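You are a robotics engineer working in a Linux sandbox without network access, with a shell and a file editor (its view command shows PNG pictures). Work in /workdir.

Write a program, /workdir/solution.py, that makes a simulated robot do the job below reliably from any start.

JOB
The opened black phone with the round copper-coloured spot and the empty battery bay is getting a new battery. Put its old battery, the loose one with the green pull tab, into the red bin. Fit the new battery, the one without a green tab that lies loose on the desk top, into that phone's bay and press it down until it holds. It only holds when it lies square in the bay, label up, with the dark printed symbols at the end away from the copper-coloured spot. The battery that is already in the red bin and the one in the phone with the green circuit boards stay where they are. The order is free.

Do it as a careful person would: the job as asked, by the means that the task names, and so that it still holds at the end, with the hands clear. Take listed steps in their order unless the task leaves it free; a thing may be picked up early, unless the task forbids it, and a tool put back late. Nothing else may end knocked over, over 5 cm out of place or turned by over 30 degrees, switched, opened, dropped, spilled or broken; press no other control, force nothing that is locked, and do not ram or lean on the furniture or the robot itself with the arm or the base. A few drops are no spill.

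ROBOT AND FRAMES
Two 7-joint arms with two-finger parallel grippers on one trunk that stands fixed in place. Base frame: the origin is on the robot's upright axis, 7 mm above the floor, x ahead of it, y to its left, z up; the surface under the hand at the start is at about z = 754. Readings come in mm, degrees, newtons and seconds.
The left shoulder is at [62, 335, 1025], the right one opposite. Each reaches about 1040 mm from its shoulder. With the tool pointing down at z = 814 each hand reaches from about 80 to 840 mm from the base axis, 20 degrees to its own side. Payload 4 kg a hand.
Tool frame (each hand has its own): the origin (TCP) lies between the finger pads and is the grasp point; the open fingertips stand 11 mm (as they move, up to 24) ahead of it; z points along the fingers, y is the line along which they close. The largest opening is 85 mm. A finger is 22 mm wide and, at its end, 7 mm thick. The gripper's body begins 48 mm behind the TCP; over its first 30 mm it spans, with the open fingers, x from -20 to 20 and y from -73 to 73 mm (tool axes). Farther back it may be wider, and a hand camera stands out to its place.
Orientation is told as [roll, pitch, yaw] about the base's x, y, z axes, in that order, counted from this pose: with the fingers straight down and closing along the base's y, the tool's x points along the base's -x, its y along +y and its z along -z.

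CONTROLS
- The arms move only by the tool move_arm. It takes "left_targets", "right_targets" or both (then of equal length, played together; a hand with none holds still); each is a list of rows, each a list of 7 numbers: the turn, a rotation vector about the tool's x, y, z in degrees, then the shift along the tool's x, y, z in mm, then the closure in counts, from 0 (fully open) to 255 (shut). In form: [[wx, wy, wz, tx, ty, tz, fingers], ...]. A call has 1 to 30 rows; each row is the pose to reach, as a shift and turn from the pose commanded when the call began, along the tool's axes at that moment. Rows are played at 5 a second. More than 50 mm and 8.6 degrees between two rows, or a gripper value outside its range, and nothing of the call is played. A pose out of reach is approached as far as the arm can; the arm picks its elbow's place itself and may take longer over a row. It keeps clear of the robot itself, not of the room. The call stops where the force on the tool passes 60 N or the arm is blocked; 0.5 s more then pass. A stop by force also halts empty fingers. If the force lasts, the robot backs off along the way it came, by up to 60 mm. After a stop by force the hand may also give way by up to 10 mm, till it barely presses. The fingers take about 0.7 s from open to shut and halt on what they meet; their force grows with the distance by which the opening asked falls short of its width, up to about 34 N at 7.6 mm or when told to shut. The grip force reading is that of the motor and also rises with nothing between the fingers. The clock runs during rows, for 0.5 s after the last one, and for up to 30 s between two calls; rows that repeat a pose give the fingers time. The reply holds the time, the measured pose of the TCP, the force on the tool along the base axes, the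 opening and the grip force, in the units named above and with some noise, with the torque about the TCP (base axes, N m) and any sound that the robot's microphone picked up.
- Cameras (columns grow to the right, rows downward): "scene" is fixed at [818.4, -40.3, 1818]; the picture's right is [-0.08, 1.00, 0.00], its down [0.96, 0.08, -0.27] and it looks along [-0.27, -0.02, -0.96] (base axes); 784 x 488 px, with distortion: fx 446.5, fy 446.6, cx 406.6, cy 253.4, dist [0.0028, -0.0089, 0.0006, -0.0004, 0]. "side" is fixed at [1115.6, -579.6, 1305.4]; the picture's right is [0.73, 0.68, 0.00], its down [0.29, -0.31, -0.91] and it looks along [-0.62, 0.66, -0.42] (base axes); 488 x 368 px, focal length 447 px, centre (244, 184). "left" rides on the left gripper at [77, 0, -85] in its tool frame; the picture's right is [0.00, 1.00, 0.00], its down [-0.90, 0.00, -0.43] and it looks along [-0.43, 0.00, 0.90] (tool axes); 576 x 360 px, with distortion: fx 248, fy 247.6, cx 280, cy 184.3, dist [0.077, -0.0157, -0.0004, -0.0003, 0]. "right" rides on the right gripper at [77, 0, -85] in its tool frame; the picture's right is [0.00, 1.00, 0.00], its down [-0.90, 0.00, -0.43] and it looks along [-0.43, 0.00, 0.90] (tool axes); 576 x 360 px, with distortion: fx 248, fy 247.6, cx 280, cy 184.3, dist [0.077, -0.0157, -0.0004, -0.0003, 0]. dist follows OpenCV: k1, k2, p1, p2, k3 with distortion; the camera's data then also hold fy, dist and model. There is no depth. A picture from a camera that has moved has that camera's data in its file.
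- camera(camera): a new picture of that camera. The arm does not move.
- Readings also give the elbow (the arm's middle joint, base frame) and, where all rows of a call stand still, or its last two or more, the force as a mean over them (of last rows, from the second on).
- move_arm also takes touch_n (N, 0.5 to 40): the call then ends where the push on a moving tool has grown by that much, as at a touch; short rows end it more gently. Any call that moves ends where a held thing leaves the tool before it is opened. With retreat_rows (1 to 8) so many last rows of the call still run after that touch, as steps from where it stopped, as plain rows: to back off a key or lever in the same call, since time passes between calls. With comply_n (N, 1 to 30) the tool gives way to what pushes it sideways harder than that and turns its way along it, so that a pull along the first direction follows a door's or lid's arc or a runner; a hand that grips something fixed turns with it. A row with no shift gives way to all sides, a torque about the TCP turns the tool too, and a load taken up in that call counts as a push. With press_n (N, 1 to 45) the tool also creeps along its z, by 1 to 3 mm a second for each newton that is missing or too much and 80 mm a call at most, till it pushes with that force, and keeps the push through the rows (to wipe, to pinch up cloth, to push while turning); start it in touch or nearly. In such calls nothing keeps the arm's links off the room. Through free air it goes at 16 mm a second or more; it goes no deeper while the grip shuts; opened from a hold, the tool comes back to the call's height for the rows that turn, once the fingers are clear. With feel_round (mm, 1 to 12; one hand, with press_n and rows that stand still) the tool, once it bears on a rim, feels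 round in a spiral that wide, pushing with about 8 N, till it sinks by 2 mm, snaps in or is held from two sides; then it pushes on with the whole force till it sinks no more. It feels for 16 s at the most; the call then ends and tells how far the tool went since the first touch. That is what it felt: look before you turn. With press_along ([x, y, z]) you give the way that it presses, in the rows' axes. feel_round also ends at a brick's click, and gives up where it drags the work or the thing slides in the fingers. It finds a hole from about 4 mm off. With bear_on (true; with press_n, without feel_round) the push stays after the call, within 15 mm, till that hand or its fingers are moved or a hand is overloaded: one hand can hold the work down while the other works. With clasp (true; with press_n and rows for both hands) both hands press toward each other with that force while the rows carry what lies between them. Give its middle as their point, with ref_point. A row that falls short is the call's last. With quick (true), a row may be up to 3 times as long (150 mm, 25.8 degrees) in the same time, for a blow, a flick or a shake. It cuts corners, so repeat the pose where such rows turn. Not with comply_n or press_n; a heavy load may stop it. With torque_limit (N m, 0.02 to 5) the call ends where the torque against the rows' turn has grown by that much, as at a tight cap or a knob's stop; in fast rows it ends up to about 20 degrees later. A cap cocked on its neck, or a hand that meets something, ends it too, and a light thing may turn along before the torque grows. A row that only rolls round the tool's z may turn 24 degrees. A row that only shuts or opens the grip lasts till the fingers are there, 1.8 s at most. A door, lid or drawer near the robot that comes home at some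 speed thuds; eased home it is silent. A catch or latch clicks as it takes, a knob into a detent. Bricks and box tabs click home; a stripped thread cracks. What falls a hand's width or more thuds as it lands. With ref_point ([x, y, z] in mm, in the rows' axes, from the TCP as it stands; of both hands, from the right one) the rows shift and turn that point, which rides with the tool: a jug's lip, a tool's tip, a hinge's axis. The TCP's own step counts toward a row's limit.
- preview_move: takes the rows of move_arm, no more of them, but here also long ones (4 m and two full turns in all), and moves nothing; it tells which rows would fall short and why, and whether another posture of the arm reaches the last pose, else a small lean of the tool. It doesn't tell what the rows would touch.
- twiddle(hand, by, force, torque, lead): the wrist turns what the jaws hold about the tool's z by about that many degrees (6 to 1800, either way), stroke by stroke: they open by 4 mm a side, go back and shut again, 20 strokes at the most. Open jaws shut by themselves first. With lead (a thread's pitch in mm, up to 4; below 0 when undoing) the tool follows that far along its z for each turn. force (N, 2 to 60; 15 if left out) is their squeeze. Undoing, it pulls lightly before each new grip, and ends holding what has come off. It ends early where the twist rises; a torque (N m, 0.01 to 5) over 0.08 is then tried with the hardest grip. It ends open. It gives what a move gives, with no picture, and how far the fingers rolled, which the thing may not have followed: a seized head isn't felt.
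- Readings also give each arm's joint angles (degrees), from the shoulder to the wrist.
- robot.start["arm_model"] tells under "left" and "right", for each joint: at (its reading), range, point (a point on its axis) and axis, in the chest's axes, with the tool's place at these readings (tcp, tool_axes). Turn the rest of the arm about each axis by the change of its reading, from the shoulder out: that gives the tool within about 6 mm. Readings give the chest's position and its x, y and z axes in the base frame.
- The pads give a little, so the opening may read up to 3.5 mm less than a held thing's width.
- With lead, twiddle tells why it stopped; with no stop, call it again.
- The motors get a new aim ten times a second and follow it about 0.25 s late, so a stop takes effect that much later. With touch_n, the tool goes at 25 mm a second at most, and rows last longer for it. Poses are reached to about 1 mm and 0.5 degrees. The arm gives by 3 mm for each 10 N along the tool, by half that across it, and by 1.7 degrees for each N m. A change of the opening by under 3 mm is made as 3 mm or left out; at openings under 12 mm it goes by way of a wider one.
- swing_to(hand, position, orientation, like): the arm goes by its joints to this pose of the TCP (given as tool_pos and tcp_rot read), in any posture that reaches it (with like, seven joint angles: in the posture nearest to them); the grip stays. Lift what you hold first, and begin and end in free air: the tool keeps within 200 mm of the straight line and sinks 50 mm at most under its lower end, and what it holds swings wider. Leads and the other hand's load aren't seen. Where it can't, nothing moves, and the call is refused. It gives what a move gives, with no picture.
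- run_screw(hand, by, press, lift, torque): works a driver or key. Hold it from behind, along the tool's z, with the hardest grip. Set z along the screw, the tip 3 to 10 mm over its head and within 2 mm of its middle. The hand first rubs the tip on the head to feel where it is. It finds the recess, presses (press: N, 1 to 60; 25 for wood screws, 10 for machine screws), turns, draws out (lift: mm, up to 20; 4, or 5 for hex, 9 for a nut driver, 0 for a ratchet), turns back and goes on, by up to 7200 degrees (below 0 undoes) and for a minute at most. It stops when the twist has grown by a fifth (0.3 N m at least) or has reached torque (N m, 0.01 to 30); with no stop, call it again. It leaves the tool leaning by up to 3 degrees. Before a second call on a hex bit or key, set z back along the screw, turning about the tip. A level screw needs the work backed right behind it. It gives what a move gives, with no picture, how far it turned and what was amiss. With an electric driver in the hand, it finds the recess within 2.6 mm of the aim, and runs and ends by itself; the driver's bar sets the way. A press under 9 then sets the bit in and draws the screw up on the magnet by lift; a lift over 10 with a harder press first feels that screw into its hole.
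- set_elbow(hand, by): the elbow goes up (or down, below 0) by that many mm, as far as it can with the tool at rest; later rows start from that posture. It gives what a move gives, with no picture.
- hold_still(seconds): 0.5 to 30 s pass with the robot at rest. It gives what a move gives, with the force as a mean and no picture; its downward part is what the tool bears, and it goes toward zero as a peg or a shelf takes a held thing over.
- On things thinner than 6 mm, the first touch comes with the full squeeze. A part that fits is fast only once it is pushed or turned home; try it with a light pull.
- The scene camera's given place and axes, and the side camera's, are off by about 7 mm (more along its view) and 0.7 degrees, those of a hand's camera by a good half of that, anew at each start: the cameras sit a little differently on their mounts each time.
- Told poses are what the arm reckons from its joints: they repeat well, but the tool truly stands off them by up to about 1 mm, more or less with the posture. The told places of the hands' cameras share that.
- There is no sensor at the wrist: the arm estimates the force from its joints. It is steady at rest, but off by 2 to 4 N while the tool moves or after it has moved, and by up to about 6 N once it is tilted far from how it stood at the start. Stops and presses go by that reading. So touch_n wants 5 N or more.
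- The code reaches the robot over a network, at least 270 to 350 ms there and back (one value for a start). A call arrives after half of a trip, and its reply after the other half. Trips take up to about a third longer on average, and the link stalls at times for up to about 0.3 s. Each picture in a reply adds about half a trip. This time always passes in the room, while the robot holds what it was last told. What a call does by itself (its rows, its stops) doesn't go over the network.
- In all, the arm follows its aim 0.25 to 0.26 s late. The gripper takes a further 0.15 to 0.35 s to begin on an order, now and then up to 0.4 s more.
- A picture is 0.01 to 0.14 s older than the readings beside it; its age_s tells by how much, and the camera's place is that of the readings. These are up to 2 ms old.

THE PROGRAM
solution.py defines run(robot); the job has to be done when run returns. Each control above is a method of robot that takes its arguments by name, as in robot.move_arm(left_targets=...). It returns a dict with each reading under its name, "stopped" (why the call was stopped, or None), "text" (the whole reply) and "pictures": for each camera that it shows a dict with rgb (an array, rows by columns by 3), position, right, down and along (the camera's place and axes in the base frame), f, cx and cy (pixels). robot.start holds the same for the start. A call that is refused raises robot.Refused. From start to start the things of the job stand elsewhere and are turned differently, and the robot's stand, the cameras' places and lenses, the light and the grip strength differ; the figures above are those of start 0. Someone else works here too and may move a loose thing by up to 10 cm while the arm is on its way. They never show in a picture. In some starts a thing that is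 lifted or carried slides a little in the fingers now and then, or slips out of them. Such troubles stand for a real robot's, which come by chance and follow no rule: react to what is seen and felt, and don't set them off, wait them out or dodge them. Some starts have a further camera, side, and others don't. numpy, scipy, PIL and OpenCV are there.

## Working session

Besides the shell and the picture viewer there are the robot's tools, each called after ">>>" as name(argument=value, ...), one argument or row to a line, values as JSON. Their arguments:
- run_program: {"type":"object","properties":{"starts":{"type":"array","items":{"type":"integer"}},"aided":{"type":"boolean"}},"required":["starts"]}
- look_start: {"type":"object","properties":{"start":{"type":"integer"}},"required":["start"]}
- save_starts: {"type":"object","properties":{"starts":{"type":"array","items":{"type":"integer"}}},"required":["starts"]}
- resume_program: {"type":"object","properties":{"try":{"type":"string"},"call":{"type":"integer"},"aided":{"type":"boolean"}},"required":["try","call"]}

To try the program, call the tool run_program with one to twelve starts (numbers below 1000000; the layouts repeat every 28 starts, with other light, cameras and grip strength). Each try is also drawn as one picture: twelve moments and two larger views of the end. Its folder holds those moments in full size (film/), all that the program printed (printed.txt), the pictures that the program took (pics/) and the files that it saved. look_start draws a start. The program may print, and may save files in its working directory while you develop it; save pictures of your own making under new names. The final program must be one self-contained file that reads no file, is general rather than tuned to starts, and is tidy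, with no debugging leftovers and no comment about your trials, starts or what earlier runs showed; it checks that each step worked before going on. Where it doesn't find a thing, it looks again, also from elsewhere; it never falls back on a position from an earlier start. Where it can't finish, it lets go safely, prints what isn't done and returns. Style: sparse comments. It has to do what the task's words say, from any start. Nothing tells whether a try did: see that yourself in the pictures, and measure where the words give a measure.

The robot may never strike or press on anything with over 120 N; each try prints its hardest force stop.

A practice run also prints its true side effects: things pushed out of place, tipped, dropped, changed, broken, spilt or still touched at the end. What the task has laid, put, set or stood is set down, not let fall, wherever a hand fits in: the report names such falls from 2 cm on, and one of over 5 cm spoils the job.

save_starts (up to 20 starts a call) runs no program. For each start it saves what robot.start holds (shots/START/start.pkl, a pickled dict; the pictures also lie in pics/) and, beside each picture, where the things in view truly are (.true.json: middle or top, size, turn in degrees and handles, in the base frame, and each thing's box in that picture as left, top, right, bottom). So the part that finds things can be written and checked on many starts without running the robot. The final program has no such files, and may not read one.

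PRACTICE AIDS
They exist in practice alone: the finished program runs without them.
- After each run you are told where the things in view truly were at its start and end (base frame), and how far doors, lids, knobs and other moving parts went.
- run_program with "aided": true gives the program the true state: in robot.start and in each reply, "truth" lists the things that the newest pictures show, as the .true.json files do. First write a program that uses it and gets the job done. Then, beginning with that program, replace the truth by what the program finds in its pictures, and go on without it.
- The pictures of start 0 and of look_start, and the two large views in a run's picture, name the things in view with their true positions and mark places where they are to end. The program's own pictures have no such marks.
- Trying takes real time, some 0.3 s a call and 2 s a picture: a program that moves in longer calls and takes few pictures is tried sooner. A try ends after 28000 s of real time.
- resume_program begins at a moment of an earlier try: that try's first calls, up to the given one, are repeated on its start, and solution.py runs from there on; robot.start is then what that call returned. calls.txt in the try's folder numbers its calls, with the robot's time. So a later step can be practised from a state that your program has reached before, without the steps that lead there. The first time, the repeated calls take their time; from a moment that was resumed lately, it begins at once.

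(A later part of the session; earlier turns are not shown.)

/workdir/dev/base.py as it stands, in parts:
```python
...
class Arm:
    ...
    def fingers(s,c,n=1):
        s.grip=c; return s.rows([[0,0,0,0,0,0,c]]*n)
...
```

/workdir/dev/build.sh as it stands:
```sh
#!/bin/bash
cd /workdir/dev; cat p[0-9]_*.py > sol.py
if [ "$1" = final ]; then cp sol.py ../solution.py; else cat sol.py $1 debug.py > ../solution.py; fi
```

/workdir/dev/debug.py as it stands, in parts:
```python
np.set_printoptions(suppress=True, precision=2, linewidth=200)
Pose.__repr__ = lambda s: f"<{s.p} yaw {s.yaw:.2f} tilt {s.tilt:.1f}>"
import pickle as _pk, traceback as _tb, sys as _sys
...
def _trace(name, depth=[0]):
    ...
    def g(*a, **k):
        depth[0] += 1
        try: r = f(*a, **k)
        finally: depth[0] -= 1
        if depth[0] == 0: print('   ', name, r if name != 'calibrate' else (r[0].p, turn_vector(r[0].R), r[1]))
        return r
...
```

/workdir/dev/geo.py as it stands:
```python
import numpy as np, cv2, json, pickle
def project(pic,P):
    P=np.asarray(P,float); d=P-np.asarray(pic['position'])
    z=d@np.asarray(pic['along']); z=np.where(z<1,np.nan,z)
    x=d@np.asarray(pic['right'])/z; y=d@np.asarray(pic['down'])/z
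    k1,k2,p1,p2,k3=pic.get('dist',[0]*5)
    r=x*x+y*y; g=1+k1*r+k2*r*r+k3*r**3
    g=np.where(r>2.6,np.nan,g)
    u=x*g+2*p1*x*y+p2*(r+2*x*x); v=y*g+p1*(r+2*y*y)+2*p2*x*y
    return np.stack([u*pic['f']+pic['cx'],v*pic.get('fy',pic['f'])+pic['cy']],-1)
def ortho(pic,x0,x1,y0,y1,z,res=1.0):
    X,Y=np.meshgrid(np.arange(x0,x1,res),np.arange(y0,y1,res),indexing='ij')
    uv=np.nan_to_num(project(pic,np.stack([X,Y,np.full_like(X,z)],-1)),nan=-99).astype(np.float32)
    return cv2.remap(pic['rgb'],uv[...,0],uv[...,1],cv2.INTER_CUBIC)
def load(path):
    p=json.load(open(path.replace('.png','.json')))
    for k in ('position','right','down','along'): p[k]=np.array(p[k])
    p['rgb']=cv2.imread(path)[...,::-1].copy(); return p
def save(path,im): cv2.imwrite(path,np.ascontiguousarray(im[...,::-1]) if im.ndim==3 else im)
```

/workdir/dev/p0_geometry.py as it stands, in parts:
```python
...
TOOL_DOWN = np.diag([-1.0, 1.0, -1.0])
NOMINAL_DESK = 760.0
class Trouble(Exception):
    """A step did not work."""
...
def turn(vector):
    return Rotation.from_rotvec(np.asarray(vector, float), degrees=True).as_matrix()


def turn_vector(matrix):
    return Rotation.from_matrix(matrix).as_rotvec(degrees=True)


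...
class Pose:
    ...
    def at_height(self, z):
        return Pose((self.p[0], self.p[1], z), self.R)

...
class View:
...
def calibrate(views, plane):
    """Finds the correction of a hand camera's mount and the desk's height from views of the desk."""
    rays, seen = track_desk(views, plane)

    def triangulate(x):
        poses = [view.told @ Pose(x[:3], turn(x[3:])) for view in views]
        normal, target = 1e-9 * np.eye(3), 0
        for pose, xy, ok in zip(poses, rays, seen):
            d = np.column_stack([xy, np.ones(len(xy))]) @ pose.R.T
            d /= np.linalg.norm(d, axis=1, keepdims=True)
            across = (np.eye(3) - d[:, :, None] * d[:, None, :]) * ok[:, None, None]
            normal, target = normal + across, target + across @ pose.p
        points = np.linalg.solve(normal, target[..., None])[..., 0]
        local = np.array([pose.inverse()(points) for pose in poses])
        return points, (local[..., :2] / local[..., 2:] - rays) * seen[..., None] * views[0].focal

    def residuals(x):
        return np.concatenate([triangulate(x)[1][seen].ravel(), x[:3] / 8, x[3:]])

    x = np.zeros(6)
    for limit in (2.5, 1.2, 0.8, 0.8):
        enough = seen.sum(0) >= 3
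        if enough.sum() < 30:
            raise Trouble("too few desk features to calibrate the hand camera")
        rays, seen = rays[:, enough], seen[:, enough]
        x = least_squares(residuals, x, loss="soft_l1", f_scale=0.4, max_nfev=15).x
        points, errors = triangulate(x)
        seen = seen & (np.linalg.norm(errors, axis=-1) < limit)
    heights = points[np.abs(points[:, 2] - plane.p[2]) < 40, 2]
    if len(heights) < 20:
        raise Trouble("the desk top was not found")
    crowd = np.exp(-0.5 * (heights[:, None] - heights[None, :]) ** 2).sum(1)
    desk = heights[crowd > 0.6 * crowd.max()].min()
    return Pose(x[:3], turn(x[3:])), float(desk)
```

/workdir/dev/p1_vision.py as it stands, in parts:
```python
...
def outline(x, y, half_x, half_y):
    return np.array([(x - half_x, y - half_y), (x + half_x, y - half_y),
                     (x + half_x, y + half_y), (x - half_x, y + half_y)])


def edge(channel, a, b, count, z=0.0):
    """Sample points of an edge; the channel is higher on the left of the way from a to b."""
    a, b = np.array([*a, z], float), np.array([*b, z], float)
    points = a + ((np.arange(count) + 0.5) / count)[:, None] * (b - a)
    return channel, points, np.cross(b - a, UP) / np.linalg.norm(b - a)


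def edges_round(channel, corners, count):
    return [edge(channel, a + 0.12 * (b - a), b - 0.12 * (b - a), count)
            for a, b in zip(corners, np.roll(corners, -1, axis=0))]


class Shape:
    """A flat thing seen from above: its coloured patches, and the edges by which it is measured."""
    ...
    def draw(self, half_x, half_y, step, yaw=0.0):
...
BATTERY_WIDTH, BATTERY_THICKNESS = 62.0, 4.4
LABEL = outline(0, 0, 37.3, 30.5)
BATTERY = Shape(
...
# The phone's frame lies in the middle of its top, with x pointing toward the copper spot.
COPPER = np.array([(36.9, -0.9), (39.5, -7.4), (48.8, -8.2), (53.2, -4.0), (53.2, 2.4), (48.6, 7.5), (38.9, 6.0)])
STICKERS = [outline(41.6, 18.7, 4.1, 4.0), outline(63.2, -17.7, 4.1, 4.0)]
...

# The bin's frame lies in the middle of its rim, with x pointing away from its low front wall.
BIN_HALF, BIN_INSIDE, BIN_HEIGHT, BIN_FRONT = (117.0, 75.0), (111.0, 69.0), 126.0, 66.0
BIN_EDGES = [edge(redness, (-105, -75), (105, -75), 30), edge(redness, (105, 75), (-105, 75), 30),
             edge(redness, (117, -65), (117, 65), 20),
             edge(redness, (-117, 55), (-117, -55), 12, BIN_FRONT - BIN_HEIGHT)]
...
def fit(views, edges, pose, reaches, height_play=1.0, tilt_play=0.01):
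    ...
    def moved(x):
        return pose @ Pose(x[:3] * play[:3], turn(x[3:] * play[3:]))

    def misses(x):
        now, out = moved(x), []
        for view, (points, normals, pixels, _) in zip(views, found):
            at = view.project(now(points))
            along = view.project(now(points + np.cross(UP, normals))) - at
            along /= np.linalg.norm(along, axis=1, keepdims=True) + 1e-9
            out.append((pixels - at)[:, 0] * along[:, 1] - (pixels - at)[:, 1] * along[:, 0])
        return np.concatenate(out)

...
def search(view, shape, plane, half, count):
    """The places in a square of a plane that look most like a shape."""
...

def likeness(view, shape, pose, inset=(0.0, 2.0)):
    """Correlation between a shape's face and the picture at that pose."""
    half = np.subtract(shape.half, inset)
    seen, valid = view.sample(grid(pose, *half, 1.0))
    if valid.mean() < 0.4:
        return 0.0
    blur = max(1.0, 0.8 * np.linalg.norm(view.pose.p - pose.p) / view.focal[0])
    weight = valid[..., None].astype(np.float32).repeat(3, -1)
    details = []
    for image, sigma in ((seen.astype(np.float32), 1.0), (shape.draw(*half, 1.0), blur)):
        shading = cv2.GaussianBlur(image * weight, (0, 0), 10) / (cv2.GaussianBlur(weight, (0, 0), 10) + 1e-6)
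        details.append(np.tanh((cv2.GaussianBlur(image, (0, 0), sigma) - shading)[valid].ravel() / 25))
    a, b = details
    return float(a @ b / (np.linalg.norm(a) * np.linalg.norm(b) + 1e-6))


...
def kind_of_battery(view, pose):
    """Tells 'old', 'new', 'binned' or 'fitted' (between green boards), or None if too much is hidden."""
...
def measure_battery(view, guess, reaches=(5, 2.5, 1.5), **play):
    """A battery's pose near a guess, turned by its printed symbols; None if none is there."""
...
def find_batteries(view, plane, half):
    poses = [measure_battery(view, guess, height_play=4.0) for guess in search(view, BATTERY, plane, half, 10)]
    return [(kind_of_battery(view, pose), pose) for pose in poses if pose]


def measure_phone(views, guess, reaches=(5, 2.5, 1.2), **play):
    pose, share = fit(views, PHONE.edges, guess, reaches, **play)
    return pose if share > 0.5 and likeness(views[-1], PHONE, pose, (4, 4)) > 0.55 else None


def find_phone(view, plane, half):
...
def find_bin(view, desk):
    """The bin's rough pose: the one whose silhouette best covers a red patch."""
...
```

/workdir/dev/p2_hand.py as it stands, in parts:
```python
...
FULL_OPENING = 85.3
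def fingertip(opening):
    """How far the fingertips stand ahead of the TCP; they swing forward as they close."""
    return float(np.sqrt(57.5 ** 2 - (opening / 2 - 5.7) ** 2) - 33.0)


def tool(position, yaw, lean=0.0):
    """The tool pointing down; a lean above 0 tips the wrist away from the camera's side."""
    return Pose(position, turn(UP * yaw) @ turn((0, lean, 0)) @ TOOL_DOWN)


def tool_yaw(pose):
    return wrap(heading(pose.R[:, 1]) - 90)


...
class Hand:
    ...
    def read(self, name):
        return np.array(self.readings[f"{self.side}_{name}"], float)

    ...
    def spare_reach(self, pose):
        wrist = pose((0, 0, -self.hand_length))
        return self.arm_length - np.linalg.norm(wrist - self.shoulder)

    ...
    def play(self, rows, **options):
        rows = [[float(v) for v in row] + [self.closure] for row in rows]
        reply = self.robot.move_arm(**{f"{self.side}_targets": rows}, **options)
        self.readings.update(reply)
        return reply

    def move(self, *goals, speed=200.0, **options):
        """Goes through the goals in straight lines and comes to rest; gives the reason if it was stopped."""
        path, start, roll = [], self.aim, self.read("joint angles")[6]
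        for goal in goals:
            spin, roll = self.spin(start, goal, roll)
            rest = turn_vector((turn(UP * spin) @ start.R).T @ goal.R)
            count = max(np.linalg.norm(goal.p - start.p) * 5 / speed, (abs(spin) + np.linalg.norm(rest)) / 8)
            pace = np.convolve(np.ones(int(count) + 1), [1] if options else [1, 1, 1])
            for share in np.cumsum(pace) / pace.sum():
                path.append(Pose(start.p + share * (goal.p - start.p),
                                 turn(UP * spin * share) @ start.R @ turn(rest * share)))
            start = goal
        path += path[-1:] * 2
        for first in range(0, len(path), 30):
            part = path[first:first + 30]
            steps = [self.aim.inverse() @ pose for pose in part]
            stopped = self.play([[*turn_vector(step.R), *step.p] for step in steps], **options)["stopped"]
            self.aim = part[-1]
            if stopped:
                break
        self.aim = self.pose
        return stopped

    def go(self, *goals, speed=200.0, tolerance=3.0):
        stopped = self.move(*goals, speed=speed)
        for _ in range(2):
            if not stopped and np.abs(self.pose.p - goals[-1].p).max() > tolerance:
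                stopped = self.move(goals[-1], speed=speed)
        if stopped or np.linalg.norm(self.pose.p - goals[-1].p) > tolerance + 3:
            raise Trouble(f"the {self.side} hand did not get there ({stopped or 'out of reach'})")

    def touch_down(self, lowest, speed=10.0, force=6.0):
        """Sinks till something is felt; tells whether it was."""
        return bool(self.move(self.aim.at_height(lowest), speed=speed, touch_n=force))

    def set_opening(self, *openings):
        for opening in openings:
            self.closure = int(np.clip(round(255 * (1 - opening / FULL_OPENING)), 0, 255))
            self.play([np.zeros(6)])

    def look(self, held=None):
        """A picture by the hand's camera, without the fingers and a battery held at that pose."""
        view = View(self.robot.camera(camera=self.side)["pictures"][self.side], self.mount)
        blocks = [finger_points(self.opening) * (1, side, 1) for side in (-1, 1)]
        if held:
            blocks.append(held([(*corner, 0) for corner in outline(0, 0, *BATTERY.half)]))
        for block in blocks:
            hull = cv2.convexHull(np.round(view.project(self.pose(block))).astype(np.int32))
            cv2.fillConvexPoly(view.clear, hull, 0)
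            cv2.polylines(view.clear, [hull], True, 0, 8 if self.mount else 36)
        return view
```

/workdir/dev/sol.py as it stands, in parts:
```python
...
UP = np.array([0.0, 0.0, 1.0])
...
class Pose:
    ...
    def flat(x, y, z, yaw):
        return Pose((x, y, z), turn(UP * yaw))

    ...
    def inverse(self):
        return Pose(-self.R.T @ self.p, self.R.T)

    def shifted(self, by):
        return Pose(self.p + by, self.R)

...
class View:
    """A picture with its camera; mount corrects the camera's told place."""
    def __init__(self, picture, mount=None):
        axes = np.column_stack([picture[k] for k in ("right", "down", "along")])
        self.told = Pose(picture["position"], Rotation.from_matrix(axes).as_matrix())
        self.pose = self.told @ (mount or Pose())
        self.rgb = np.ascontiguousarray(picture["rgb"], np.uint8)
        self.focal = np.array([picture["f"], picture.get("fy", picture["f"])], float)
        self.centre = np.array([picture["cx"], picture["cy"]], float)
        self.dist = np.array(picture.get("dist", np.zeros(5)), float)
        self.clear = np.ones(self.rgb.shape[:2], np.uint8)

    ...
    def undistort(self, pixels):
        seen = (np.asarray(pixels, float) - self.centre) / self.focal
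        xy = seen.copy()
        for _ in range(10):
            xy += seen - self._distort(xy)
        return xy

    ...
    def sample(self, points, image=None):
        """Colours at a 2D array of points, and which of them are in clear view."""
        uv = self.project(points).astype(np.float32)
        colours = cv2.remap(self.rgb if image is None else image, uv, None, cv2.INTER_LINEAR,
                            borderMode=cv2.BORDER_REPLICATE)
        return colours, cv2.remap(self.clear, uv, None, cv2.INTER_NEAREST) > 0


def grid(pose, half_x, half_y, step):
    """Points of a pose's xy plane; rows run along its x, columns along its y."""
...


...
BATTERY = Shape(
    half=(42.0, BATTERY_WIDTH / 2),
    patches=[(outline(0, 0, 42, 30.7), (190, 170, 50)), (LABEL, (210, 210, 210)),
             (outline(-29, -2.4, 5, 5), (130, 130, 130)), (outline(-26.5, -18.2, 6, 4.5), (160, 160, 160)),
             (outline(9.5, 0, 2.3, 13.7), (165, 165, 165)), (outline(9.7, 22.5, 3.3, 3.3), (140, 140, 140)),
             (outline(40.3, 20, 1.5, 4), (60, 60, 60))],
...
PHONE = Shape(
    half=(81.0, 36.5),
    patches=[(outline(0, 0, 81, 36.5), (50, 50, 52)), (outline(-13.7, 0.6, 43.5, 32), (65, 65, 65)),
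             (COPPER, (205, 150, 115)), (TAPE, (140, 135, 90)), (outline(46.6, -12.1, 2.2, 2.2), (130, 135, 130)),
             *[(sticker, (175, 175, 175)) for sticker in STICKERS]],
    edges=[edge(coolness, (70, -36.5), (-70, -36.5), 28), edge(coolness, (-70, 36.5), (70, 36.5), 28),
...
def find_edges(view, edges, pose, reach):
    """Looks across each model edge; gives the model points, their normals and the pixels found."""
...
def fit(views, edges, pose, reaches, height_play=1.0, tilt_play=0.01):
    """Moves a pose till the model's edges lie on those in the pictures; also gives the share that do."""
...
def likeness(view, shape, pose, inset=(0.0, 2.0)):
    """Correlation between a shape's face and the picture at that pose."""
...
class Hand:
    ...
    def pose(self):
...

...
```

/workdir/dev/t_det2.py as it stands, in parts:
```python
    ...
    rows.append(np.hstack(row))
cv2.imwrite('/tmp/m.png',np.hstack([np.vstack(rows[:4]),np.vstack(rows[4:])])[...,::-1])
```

```bash
cd /workdir/dev; cat > dv.py <<'E'
from sol import *
import pickle,glob,json
from geo import load,save
np.set_printoptions(suppress=True,precision=2,linewidth=200)
Pose.__repr__ = lambda s: f"<{s.p} yaw {s.yaw:.2f} tilt {s.tilt:.1f}>"
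def views(run):
    d=sorted(glob.glob(f'/workdir/runs/{run}*'))[-1]
    V=pickle.load(open(d+'/views.pkl','rb')); out={}
    files=[f for f in sorted(glob.glob(d+'/pics/*.png')) if not f.split('/')[-1].startswith('000') and ('left' in f or 'right' in f)]
    for n,r in V.items():
        for f in files:
            if np.allclose(json.load(open(f[:-3]+'json'))['position'],r['told'][0],atol=1e-3):
                v=View(load(f)); v.pose=Pose(r['p'],r['R']); v.clear=cv2.imdecode(r['clear'],0); v.tool=Pose(r['tp'],r['tR']); v.w=r['w']; v.side=r['side']; v.file=f
                out[n]=v; files=files[files.index(f)+1:]; break
    return out
def edge_offsets(V,edges,pose,reach=1.5):
    # per edge: outward offset and height that best explain all views
    for i,e in enumerate(edges):
        A,b,per=[],[],[]
        for v in V:
            pts,nrm,px,_=find_edges(v,[e],pose,reach)[:4]
            if len(pts)<max(1,len(e[1])//3): per.append(np.nan); continue
            ray=np.column_stack([v.undistort(px),np.ones(len(px))])@v.pose.R.T@pose.R; c=pose.inverse()(v.pose.p)
            hit=c+ray*((pts[:,2]-c[2])/ray[:,2])[:,None]
            o=np.median(((hit-pts)*nrm).sum(1)); s=np.median((ray*nrm).sum(1)/ray[:,2])
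            A.append([1,-s]); b.append(o); per.append(o)
        x=np.linalg.lstsq(np.array(A+[[0,0.1]]),np.array(b+[0]),rcond=None)[0]
        yield i,e,x,np.array(per)
E
cat > t_dim.py <<'E'
from dv import *
V=list(views('009').values())
b,s=fit(V[:7],BATTERY.edges,Pose.flat(389,3,764,62.6),(3,1.5,1),5,3); print(b,s)
for i,e,x,per in edge_offsets(V[:7],BATTERY.edges,b): print(e[1].mean(0)[:2],x,per)
p,s=fit(V[:7],PHONE.edges[4:],Pose.flat(396.5,15,763,62.6),(3,1.5,1),5,0.01); print(p,s)
for i,e,x,per in edge_offsets(V[:7],PHONE.edges,p): print(e[1].mean(0)[:2],e[2][:2],x,per)
for v in (V[0],V[6],V[7]):
    pp,s=fit([v],PHONE.edges,p,(4,2,1),0.01); bb,s2=fit([v],BATTERY.edges,b if v is not V[7] else b.shifted(-1.3*UP),(4,2,1),0.01)
    print(pp,s,likeness(v,PHONE,pp,(4,4)),pp.inverse()@bb,s2)
save('/tmp/m.png',np.hstack([(255*(v.sample(grid(q,86,42,0.2))[0]/255.)**0.7).astype(np.uint8) for v,q in ((V[1],p),(V[5],p),(V[6],p),(V[7],pp))]))
E
python3 t_dim.py
```

```text
<[388.47   1.98 763.84] yaw 62.60 tilt 0.4> 0.9906191369606003
[  0.  -30.5] [-0.11 -0.35] [-0.18 -0.2  -0.21 -0.21  0.12 -0.51  0.02]
[37.3 -0. ] [ 0.07 -0.03] [ 0.12  0.14  0.09 -0.25 -0.09  0.2   0.2 ]
[-0.  30.5] [-0.28  0.35] [-0.37 -0.07  0.04 -0.29 -0.11 -0.03 -0.48]
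[-37.3   0. ] [0.11 0.17] [-0.1   0.15  0.03  0.37  0.28  0.12 -0.06]
<[397.22  14.7  762.84] yaw 63.17 tilt 0.0> 0.9037037037037037
[  0.  -36.5] [0. 1.] [-0.08 -1.45] [ 0.24  0.54  0.18  0.82 -0.51  0.41  0.02]
[ 0.  36.5] [ 0. -1.] [-1.4  -0.71] [-0.92 -1.4  -1.44 -1.5  -0.75 -1.43 -0.82]
[81.  0.] [-1.  0.] [-0.45 -0.24] [-0.25   nan  0.08  0.02  0.02 -0.71 -0.4 ]
[-81.  -0.] [1. 0.] [-0.94 -1.2 ] [-0.99 -0.51 -0.88 -0.97 -0.61  0.2  -1.01]
[38.2  -4.15] [-0.93 -0.37] [-0.44 -0.16] [-0.27 -0.51 -0.41 -0.02 -0.26 -0.53 -0.4 ]
[44.15 -7.8 ] [-0.09 -1.  ] [0.   0.47] [ 0.1  -0.05 -0.3   0.18 -0.08 -0.18  0.21]
[51.  -6.1] [ 0.69 -0.72] [0.01 0.26] [ 0.21  0.12 -0.11  0.13 -0.    0.19  0.5 ]
[53.2 -0.8] [1. 0.] [-0.28 -0.05] [-0.41   nan -0.31 -0.57 -0.46 -0.14 -0.05]
[50.9   4.95] [0.74 0.67] [ 0.42 -0.4 ] [-0.06  0.58  0.26 -0.15   nan  0.42  0.02]
[43.75  6.75] [-0.15  0.99] [-0.36  0.98] [-0.56 -0.34 -0.16 -0.65   nan -0.28 -0.69]
[37.9   2.55] [-0.96  0.28] [-0.38  0.1 ] [-0.54 -0.38 -0.4  -0.26 -0.36 -0.48 -0.69]
[-23.8  32. ] [ 0. -1.] [-3.52 -8.71] [-2.38 -2.52  1.83 -2.22  2.6  -2.67 -2.14]
[-20.  34.] [1. 0.] [-0.09 -0.95] [-0.48 -0.27 -0.56 -0.78 -0.79  0.85 -0.14]
[-23.8  36. ] [0. 1.] [ 0.65 -3.  ] [-0.09  0.31  0.16  0.14 -2.44  0.37 -0.21]
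[-27.6  34. ] [-1.  0.] [-0.42 -0.36] [-0.4  -0.54 -0.25 -0.06 -0.24 -0.71 -0.26]
[41.6 14.7] [ 0. -1.] [-0.12  0.49] [-0.08 -0.41   nan  0.02 -0.36 -0.36  0.14]
[45.7 18.7] [1. 0.] [-0.31  0.18] [-0.08 -0.27   nan -0.4    nan -0.22  0.08]
[41.6 22.7] [0. 1.] [-0.08  0.28] [-0.13  0.03   nan -0.07  0.12  0.14 -0.29]
[37.5 18.7] [-1.  0.] [ 0.1  -0.13] [ 0.3   0.01   nan  0.56  0.21  0.02 -0.05]
[ 63.2 -21.7] [ 0. -1.] [-0.18  0.75] [ 0.08   nan -0.4    nan -0.25 -0.41  0.25]
[ 67.3 -17.7] [1. 0.] [-0.28  0.23] [-0.08   nan -0.08   nan -0.44 -0.06  0.23]
[ 63.2 -13.7] [0. 1.] [-0.03  0.74] [-0.16   nan  0.26   nan  0.1   0.02 -0.31]
[ 59.1 -17.7] [-1.  0.] [-0.11 -0.2 ] [ 0.11   nan  0.12   nan  0.15 -0.19  0.08]
<[396.61  14.52 762.84] yaw 62.54 tilt 0.0> 0.8333333333333334 0.5586366653442383 <[-14.76   1.34   1.  ] yaw 0.11 tilt 0.4> 1.0
<[396.94  14.71 762.84] yaw 62.58 tilt 0.0> 0.8253968253968254 0.5612411499023438 <[-15.1    1.41   1.  ] yaw 0.08 tilt 0.4> 1.0
<[397.43  17.16 762.84] yaw 62.68 tilt 0.0> 0.7777777777777778 0.5437533855438232 <[-13.82  -0.06  -0.31] yaw 0.27 tilt 0.4> 1.0
```

View /tmp/m.png

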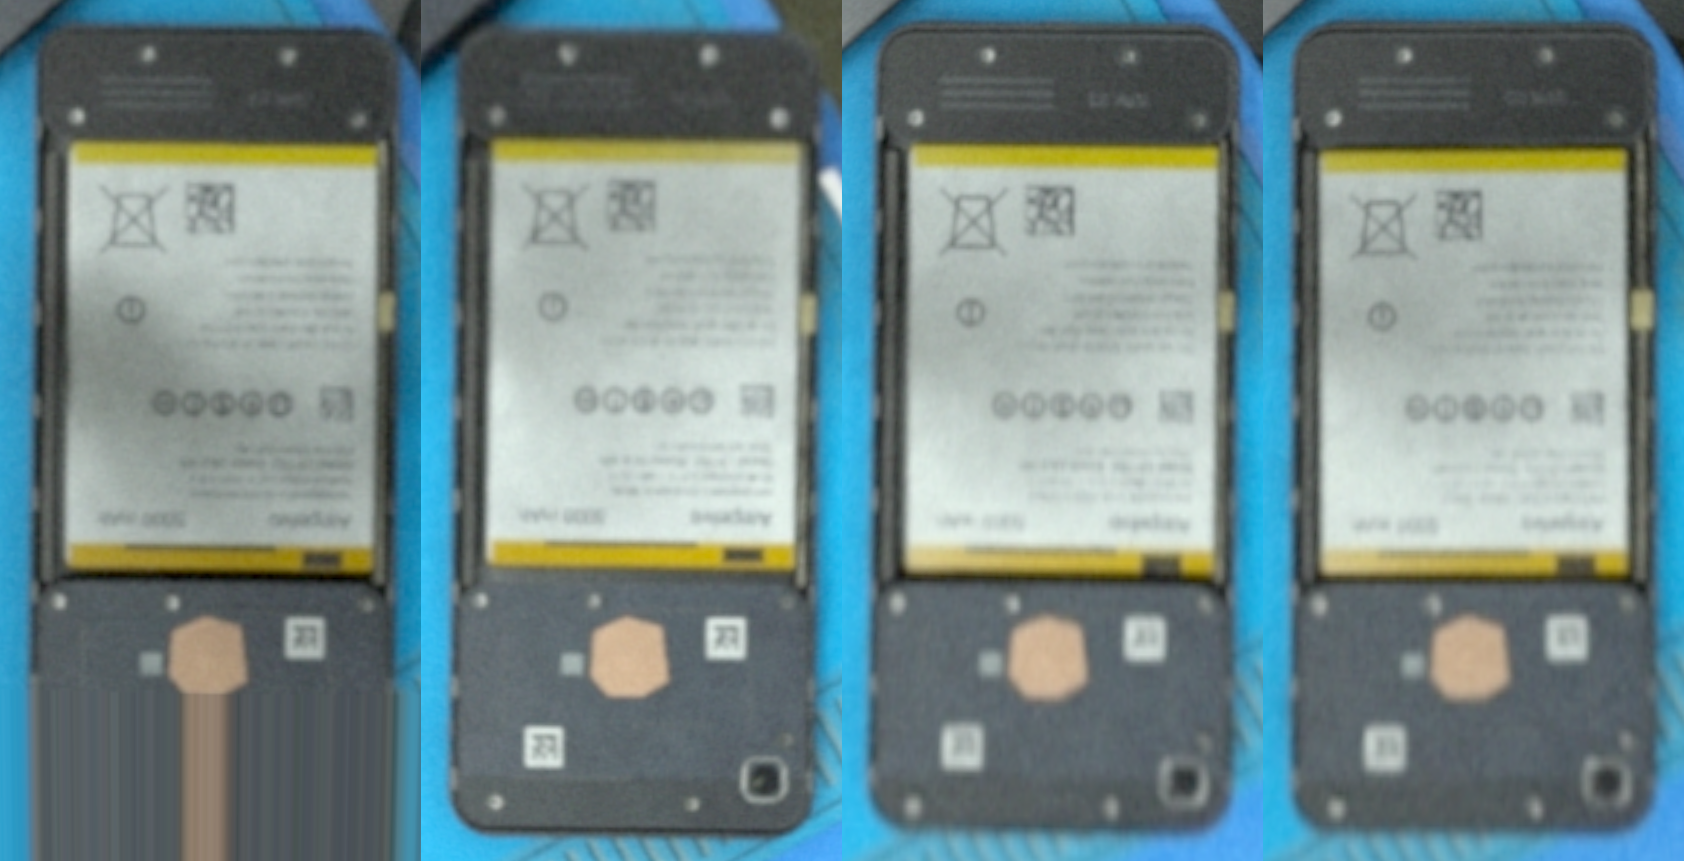

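```bash
cd /workdir/dev; python3 - <<'E'
s=open('p1_vision.py').read()
s=s.replace("LABEL = outline(0, 0, 37.3, 30.5)","LABEL = outline(0, 0, 37.35, 30.3)")
a=s.index("COPPER = "); b=s.index("# The bin's frame")
s=s[:a]+'''COPPER = np.array([(37.5, -1.3), (40.0, -7.9), (49.0, -8.6), (53.1, -4.5), (53.1, 2.4), (49.0, 6.8), (39.5, 5.2)])
STICKERS = [outline(41.6, 18.2, 4.0, 3.9), outline(63.3, -18.1, 4.0, 3.9)]
PHONE = Shape(
    half=(81.0, 36.5),
    patches=[(outline(0, 0, 81, 36.5), (50, 50, 52)), (outline(-13.7, 0, 43.5, 32), (65, 65, 65)),
             (COPPER, (205, 150, 115)), (outline(-23.6, 33.6, 3.7, 2.0), (140, 135, 90)),
             (outline(46.8, -12.6, 2.2, 2.2), (130, 135, 130)),
             *[(sticker, (175, 175, 175)) for sticker in STICKERS]],
    edges=[edge(coolness, (70, -37.1), (-70, -37.1), 28, -1), edge(coolness, (-70, 37.1), (70, 37.1), 28, -1),
           edge(coolness, (81.6, 26), (81.6, -26), 12, -1), edge(coolness, (-81.6, -26), (-81.6, 26), 12, -1),
           *edges_round(greyness, COPPER, 2),
           *[e for sticker in STICKERS for e in edges_round(greyness, sticker, 3)]],
    channels=[(whiteness, 1.5), (warmth, 4.0), (brightness, 1.0)])
PHONE_THICKNESS = 7.0
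BAY = Pose((-13.7, -0.3, 0.0))

'''+s[b:]
a=s.index("def likeness"); b=s.index("    if valid.mean() < 0.4")
s=s[:a]+'''def likeness(view, shape, pose, inset=(0.0, 2.0), from_x=-np.inf):
    """Correlation between a shape's face and the picture at that pose."""
    half = np.subtract(shape.half, inset)
    rows = grid(Pose(), *half, 1.0)[:, 0, 0] >= from_x
    seen, valid = view.sample(grid(pose, *half, 1.0)[rows])
'''+s[b:]
s=s.replace("(shape.draw(*half, 1.0), blur)","(shape.draw(*half, 1.0)[rows], blur)")
s=s.replace("return pose if share > 0.5 and likeness(views[-1], PHONE, pose, (4, 4)) > 0.55 else None","return pose if share > 0.45 and likeness(views[-1], PHONE, pose, (6, 6), 32) > 0.6 else None")
open('p1_vision.py','w').write(s)

s=open('p0_geometry.py').read()
a=s.index("    heights = points[np.abs"); 
s=s[:a]+"    return Pose(x[:3], turn(x[3:]))\n\n\n"
s=s.replace(" and the desk's height from"," from").replace("        return points, (local","        return (local").replace("triangulate(x)[1][seen]","misses(x)[seen]").replace("def triangulate(x)","def misses(x)").replace("        points, errors = triangulate(x)\n","").replace("norm(errors, axis","norm(misses(x), axis")
open('p0_geometry.py','w').write(s)

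s=open('p2_hand.py').read()
a=s.index("        path += path[-1:] * 2"); b=s.index("    def set_opening")
s=s[:a]+'''        path += path[-1:]
        for first in range(0, len(path), 30):
            part = path[first:first + 30]
            steps = [self.aim.inverse() @ pose for pose in part]
            stopped = self.play([[*turn_vector(step.R), *step.p] for step in steps], **options)["stopped"]
            self.aim = min(part, key=lambda pose: np.linalg.norm(pose.p - self.pose.p)) if stopped else part[-1]
            if np.linalg.norm(turn_vector(self.aim.R.T @ self.pose.R)) > 0.9:
                self.aim = self.pose
            elif stopped or np.linalg.norm(self.aim.p - self.pose.p) > 1.3:
                self.aim = Pose(self.pose.p, self.aim.R)
            if stopped:
                return stopped
        return None

    def go(self, *goals, speed=200.0):
        stopped = self.move(*goals, speed=speed)
        if not stopped and self.aim.p is not goals[-1].p and np.linalg.norm(self.pose.p - goals[-1].p) > 2:
            stopped = self.move(goals[-1], speed=speed)
        if stopped or np.linalg.norm(self.pose.p - goals[-1].p) > 5:
            raise Trouble(f"the {self.side} hand did not get there ({stopped or 'out of reach'})")

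    def trim(self, position, tolerance):
        """Takes out what the joints' friction leaves of a move."""
        for _ in range(4):
            miss = position - self.pose.p
            if np.all(np.abs(miss) < tolerance):
                break
            self.go(self.aim.shifted(0.7 * miss))

    def feel(self, shift, speed=10.0, force=6.0):
        """Moves till something is felt; tells whether it was."""
        return bool(self.move(self.aim.shifted(shift), speed=speed, touch_n=force))

    def press(self, force, seconds):
        """Pushes along the tool; tells whether a catch was heard."""
        text = self.play([np.zeros(6)] * int(5 * seconds), press_n=force)["text"]
        return any(line.startswith("heard") and ("snap" in line or "click" in line) for line in text.splitlines())

'''+s[b:]
s=s.replace(" and self.aim.p is not goals[-1].p","")
open('p2_hand.py','w').write(s)
s=open('debug.py').read()
s=s.replace("(r[0].p, turn_vector(r[0].R), r[1])","(r.p, turn_vector(r.R))")
open('debug.py','w').write(s)
E
cat > p3_job.py <<'E'
# ---------------------------------------------------------------- the job

READY_OPENING, RELEASE_OPENING = 72.0, 67.0
GRIP_STEPS = (65.7, 62.4, 59.0, 52.0)
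TRAVEL_HEIGHT, CARRY_HEIGHT = 200.0, 40.0
ATTEMPTS = 6


def within(frame, point, half):
    return bool(np.all(np.abs(frame.inverse()(point)[:2]) < half))


class Job:
    def __init__(self, robot):
        self.robot = robot
        readings = dict(robot.start)
        self.hands = [Hand(robot, side, readings) for side in ("left", "right")]
        self.hand = None
        self.desk = NOMINAL_DESK
        self.places = {}
        self.held = None
        self.picked_at = None

    # -------- looking

    def find(self, view, name, middle, half):
        plane = Pose((*middle[:2], self.desk + 5))
        if name == "bin":
            return find_bin(view, self.desk)
        if name == "phone":
            return find_phone(view, plane, half)
        return next((pose for kind, pose in find_batteries(view, plane, half) if kind == name), None)

    def survey(self, name):
        """Looks over the whole desk for a thing, from above and then from several places by hand."""
        def views():
            for hand in self.hands:
                self.park(hand)
            yield View(self.robot.camera(camera="scene")["pictures"]["scene"])
            for hand in reversed(self.hands):
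                self.use(hand)
                for x, y in ((430, 20), (610, 20), (560, 200)):
                    hand.go(tool((x, y * hand.outward, self.desk + 230), 180, 22))
                    yield hand.look()

        for view in views():
            pose = self.find(view, name, (580, 0), 380)
            if pose:
                self.places[name] = pose
                return pose
        raise Trouble(f"'{name}' was not found on the desk")

    def place_of(self, name):
        return self.places.get(name) or self.survey(name)

    def sight(self, name):
        """Measures a battery or the phone by the hand's camera, where it was or nearby."""
        view, last = self.hand.look(self.held), self.places[name]
        if name == "phone":
            pose = measure_phone([view], last, height_play=3.0)
        else:
            pose = measure_battery(view, last, height_play=3.0)
            if pose and kind_of_battery(view, pose) not in (name, None):
                pose = None
        pose = pose or self.find(view, name, last.p, 150)
        if pose:
            self.places[name] = pose
        return pose

    def close_in(self, name, stand, heights):
        """Comes down over a thing in steps, measuring it anew at each and following it if it has moved."""
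        hand, level, misses = self.hand, 0, 0
        self.travel(stand(self.places[name]))
        for _ in range(4 * len(heights)):
            before = self.places[name]
            hand.go(self.within_reach(stand(before).at_height(before.p[2] + heights[level])))
            pose = self.sight(name)
            if pose and (level == 0 or np.linalg.norm((pose.p - before.p)[:2]) < 8):
                level += 1
                if level == len(heights):
                    return pose
                if np.linalg.norm((pose.p - before.p)[:2]) < 35:
                    continue
            misses += pose is None
            if misses > 1 or (pose is None and level == 0):
                break
            level = 0
            self.travel(stand(self.places[name]))
        del self.places[name]
        raise Trouble(f"'{name}' is no longer where it was seen")

    # -------- getting about

    def within_reach(self, pose):
        """The pose, leaning toward the shoulder as far as the arm's length asks."""
        away = (pose.p - self.hand.shoulder) * (1, 1, 0)
        axis = np.cross(away, UP) / np.linalg.norm(away)
        leaning = [Pose(pose.p, turn(axis * lean) @ pose.R) for lean in range(0, 42, 2)]
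        return next((p for p in leaning if self.hand.spare_reach(p) > 6), leaning[-1])

    def rise(self, hand):
        if hand.pose.p[2] < self.desk + TRAVEL_HEIGHT - 25:
            hand.go(self.within_reach(hand.aim.at_height(self.desk + TRAVEL_HEIGHT - 15)), speed=120)

    def travel(self, pose):
        self.rise(self.hand)
        self.hand.go(self.within_reach(pose.at_height(self.desk + TRAVEL_HEIGHT)))

    def park(self, hand):
        rest = np.array([340, 300 * hand.outward, NOMINAL_DESK + 370])
        if np.linalg.norm(hand.pose.p - rest) > 20:
            self.rise(hand)
            hand.go(tool(rest, tool_yaw(hand.aim)))

    def use(self, hand):
        """Makes a hand the working one: the other stands aside and this one's camera is calibrated."""
        for other in self.hands:
            if other is not hand:
                self.park(other)
        self.hand = hand
        if hand.mount is None:
            middle, views = np.array([510, 40 * hand.outward, self.desk]), []
            for spin, lean, height in ((0, 0, 230), (0, 18, 190), (50, -12, 200), (100, 10, 190),
                                       (150, -8, 200), (180, 20, 190)):
                hand.go(tool(middle + UP * height, spin * hand.outward, lean))
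                views.append(hand.look())
            hand.mount = calibrate(views, Pose(middle))

    def nearest_hand(self, *poses):
        return max(self.hands, key=lambda hand: min(hand.spare_reach(tool(pose.p, 0)) for pose in poses))

    # -------- picking up

    def grip_turn(self, battery):
        """0 or 180 degrees: which end of a battery the camera is to stand over, away from the bin."""
        return max((0, 180), key=lambda flip: np.linalg.norm(
            tool(battery.p, battery.yaw + flip)((90, 0, 0)) - self.places["bin"].p))

    def pick(self, name):
        hand = self.hand
        hand.set_opening(FULL_OPENING)

        def stand(pose):
            return tool(pose.p, pose.yaw + self.grip_turn(pose))

        battery = self.close_in(name, stand, (150, 70, 30))
        hand.set_opening(READY_OPENING)
        grip = stand(battery)
        hand.go(grip.shifted(UP * (fingertip(READY_OPENING) + 2)), speed=60)
        touched = hand.feel(-10 * UP)
        ground = hand.pose.p[2] - fingertip(hand.opening)
        print("ground", ground, "top", battery.p[2])
        if touched and abs(battery.p[2] - BATTERY_THICKNESS - ground) < 1.8:
            battery = battery.at_height(ground + BATTERY_THICKNESS)
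            self.desk = ground
        grip = grip.at_height(ground + 0.5 + fingertip(BATTERY_WIDTH))
        hand.go(grip)
        hand.trim(grip.p, (0.8, 0.8, 0.35))
        hand.set_opening(*GRIP_STEPS)
        if not hand.holding:
            raise Trouble(f"the fingers missed the {name} battery")
        self.picked_at, self.held = hand.pose, hand.pose.inverse() @ battery
        self.check_grip(name)
        self.carry(name, hand.aim.shifted(UP * CARRY_HEIGHT), speed=60)

    def check_grip(self, name):
        """Measures how the battery sits in the fingers."""
        hand = self.hand
        self.places[name] = hand.pose @ self.held
        pose = hand.holding and measure_battery(hand.look(), self.places[name], (12, 5, 2.5, 1.5), tilt_play=2.0)
        if not pose:
            raise Trouble(f"the {name} battery has slipped")
        self.held = hand.pose.inverse() @ pose
        print("held", self.held.p, turn_vector(self.held.R @ TOOL_DOWN))

    def carry(self, name, *goals, speed=120.0):
        try:
            self.hand.go(*goals, speed=speed)
        finally:
            self.check_grip(name)

    def let_go(self):
        """Leaves the hand empty and clear, with a held battery back where it was taken from."""
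        hand = self.hand
        if hand is None:
            return
        if hand.holding and self.picked_at:
            above = self.picked_at.shifted(8 * UP)
            if np.linalg.norm((hand.pose.p - above.p)[:2]) > 20:
                self.travel(above)
            hand.go(above, speed=100)
            hand.feel(-20 * UP)
            hand.go(hand.aim.shifted(0.5 * UP))
        if hand.opening > 55:
            hand.set_opening(RELEASE_OPENING)
        for name in ("old", "new"):
            if name in self.places and self.held:
                self.places[name] = Pose.flat(*self.places[name].p[:2], self.desk + 8, self.places[name].yaw)
        self.held = self.picked_at = None
        self.rise(hand)
        hand.set_opening(FULL_OPENING)

    # -------- the old battery

    def sight_bin(self):
        view = self.hand.look(self.held)
        for guess in (self.places["bin"], find_bin(view, self.desk)):
            if guess:
                pose, share = fit([view], BIN_EDGES, guess.at_height(self.desk + BIN_HEIGHT), (30, 12, 4, 2))
                if share > 0.55:
                    self.places["bin"] = pose
                    return pose
        del self.places["bin"]
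        raise Trouble("the bin is no longer where it was seen")

    def pose_in_bin(self, box):
        """The knuckles are as wide as the bin, so the hand goes in turned, and leans as its reach asks."""
        hand = self.hand
        for lean in range(8, 36):
            pose = tool(box((-46, 0, 22 + 0.7 * lean - BIN_HEIGHT)), box.yaw + 180 - 30 * hand.outward, lean)
            pose = pose.shifted(-box.inverse()(pose((0, 0, -70)))[1] * box.R[:, 1])
            if hand.spare_reach(pose.shifted((BIN_HEIGHT + 12) * UP)) > 6:
                return pose
        raise Trouble("the bin is out of reach")

    def bin_old_battery(self):
        battery, box = self.place_of("old"), self.place_of("bin")
        self.use(self.nearest_hand(battery))
        hand = self.hand
        if not within(box, battery.p, BIN_INSIDE):
            self.pick("old")
            self.carry("old", self.within_reach(hand.aim.at_height(self.desk + TRAVEL_HEIGHT - 20)))
            for _ in range(4):
                inside = self.pose_in_bin(box.at_height(self.desk + BIN_HEIGHT))
                self.carry("old", inside.shifted((BIN_HEIGHT + 12) * UP))
                before, box = box, self.sight_bin()
                if np.linalg.norm((box.p - before.p)[:2]) < 2 and abs(box.yaw - before.yaw) < 1.5:
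                    break
            hand.feel(inside.p + 12 * UP - hand.aim.p, speed=25, force=8) or hand.feel(-30 * UP)
            self.check_grip("old")
            if hand.pose.p[2] > inside.p[2] + 12:
                raise Trouble("the hand met something on its way into the bin")
            hand.set_opening(RELEASE_OPENING)
            self.held = self.picked_at = None
            hand.go(inside.shifted((BIN_HEIGHT + 12) * UP), speed=80)
        else:
            self.travel(self.pose_in_bin(box))
        hand.set_opening(FULL_OPENING)
        self.places["old"] = Pose.flat(*self.places["old"].p[:2], self.desk + 9, self.places["old"].yaw)
        battery = self.sight("old")
        if not battery:
            del self.places["old"]
        if not battery or not within(self.sight_bin(), battery.p, BIN_INSIDE):
            raise Trouble("the old battery is not seen in the bin")

    # -------- the new battery

    def lay_in_bay(self):
        hand = self.hand
        phone = self.places["phone"]
        self.carry("new", (phone @ BAY).shifted(CARRY_HEIGHT * UP) @ self.held.inverse())
        for height in (12, 5, 3.5, 3.5, 3.5, 3.5):
            target = (phone @ BAY).shifted(height * UP)
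            if height > 4:
                self.carry("new", target @ self.held.inverse(), speed=60)
            else:
                self.carry("new", hand.aim.shifted(0.75 * (target.p - self.places["new"].p)))
            before, phone = phone, self.sight("phone")
            if not phone and height > 6:
                phone = before
            if not phone or np.linalg.norm(phone.p - before.p) > 6:
                raise Trouble("the phone is no longer where it was seen")
            miss = (phone @ BAY).inverse() @ self.places["new"]
            print("miss", miss)
            if height < 4 and np.abs(miss.p[:2]).max() < 0.5:
                break
        hand.set_opening(RELEASE_OPENING)
        self.held = self.picked_at = None
        hand.go(hand.aim.shifted(15 * UP), speed=60)

    def seat_error(self):
        """The battery's pose in the bay's frame."""
        self.hand.set_opening(FULL_OPENING)
        view = self.hand.look()
        phone = measure_phone([view], self.places["phone"], height_play=1.0)
        battery = phone and measure_battery(view, phone @ BAY, (10, 5, 2.5, 1.5), height_play=3.0, tilt_play=3.0)
        if not battery:
            raise Trouble("the new battery is not seen in the phone")
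        self.places.update(phone=phone, new=battery)
        print("seat", (phone @ BAY).inverse() @ battery)
        return (phone @ BAY).inverse() @ battery

    def press_home(self):
        hand = self.hand
        above = tool(self.places["new"].p + UP * (fingertip(0) + 9), tool_yaw(hand.aim))
        hand.go(above)
        hand.set_opening(0)
        if not hand.feel(-16 * UP):
            raise Trouble("the fingers did not meet the battery")
        print("touch", hand.pose.p[2] - fingertip(0), self.places["new"].p[2], self.places["phone"].p[2])
        snapped = any(hand.press(force, 2.0) for force in (12, 22, 33, 45))
        hand.move(hand.aim.shifted(12 * UP), speed=40)
        hand.go(above, speed=60)
        return snapped

    def fit_new_battery(self):
        self.place_of("bin")
        self.use(self.nearest_hand(self.place_of("new"), self.place_of("phone")))
        flip = self.grip_turn(self.places["new"])
        self.close_in("phone", lambda pose: tool(pose.p, pose.yaw + flip), (140, 50))
        self.pick("new")
        self.lay_in_bay()
        self.seat_error()
        snapped = self.press_home()
        self.seat_error()
        if not snapped:
            raise Trouble("the new battery did not snap in")

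    def attempt(self, step):
        """Runs a step till it works; gives the last reason if it never does."""
        for _ in range(ATTEMPTS):
            try:
                return step()
            except (Trouble, self.robot.Refused) as trouble:
                reason = str(trouble)
                print(f"Retry: {reason}")
            try:
                self.let_go()
            except (Trouble, self.robot.Refused) as trouble:
                print(f"Retry: {trouble}")
        return reason


def run(robot):
    job = Job(robot)
    steps = {"the old battery is not in the bin": job.bin_old_battery,
             "the new battery is not fitted": job.fit_new_battery}
    for lack, step in steps.items():
        reason = job.attempt(step)
        if reason:
            print(f"Not done: {lack}: {reason}")
    for hand in job.hands:
        job.park(hand)
E
sed -i 's/^ATTEMPTS = 6/ATTEMPTS = 3/' p3_job.py; ./build.sh; cat > summ.py <<'E'
import sys,glob,re,os
for d in sorted(glob.glob('/workdir/runs/*')):
    n=int(os.path.basename(d)[:3])
    if not int(sys.argv[1])<=n<=int(sys.argv[2]) or not os.path.exists(d+'/log.txt'): continue
    L=open(d+'/log.txt').read().split('\n'); out=[]; last=''
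    for l in L:
        m=re.match(r'  #(\d+) ',l)
        if m: last=m.group(1)
        if l.startswith('ground'): a=l.split(); out.append(f'thick{float(a[3])-float(a[1]):.1f}')
        if l.startswith('touch'): a=l.split(); out.append(f'touch{float(a[1])-float(a[2]):.1f},{float(a[1])-float(a[3]):.1f}')
        if l.startswith('seat'): out.append(re.sub(r' +',' ',l[5:]).replace(' yaw','').replace(' tilt',''))
        if 'heard' in l: out.append(f'#{last}'+(re.search(r'press_n=\d+',l) or [''])[0].replace('press_n','')+l[l.index('heard')+5:])
        if l.startswith(('Retry','Not','CRASH')): out.append(f'#{last} '+l[:110])
    print(os.path.basename(d),' '.join(out))
E
```

```text
(no output)
```

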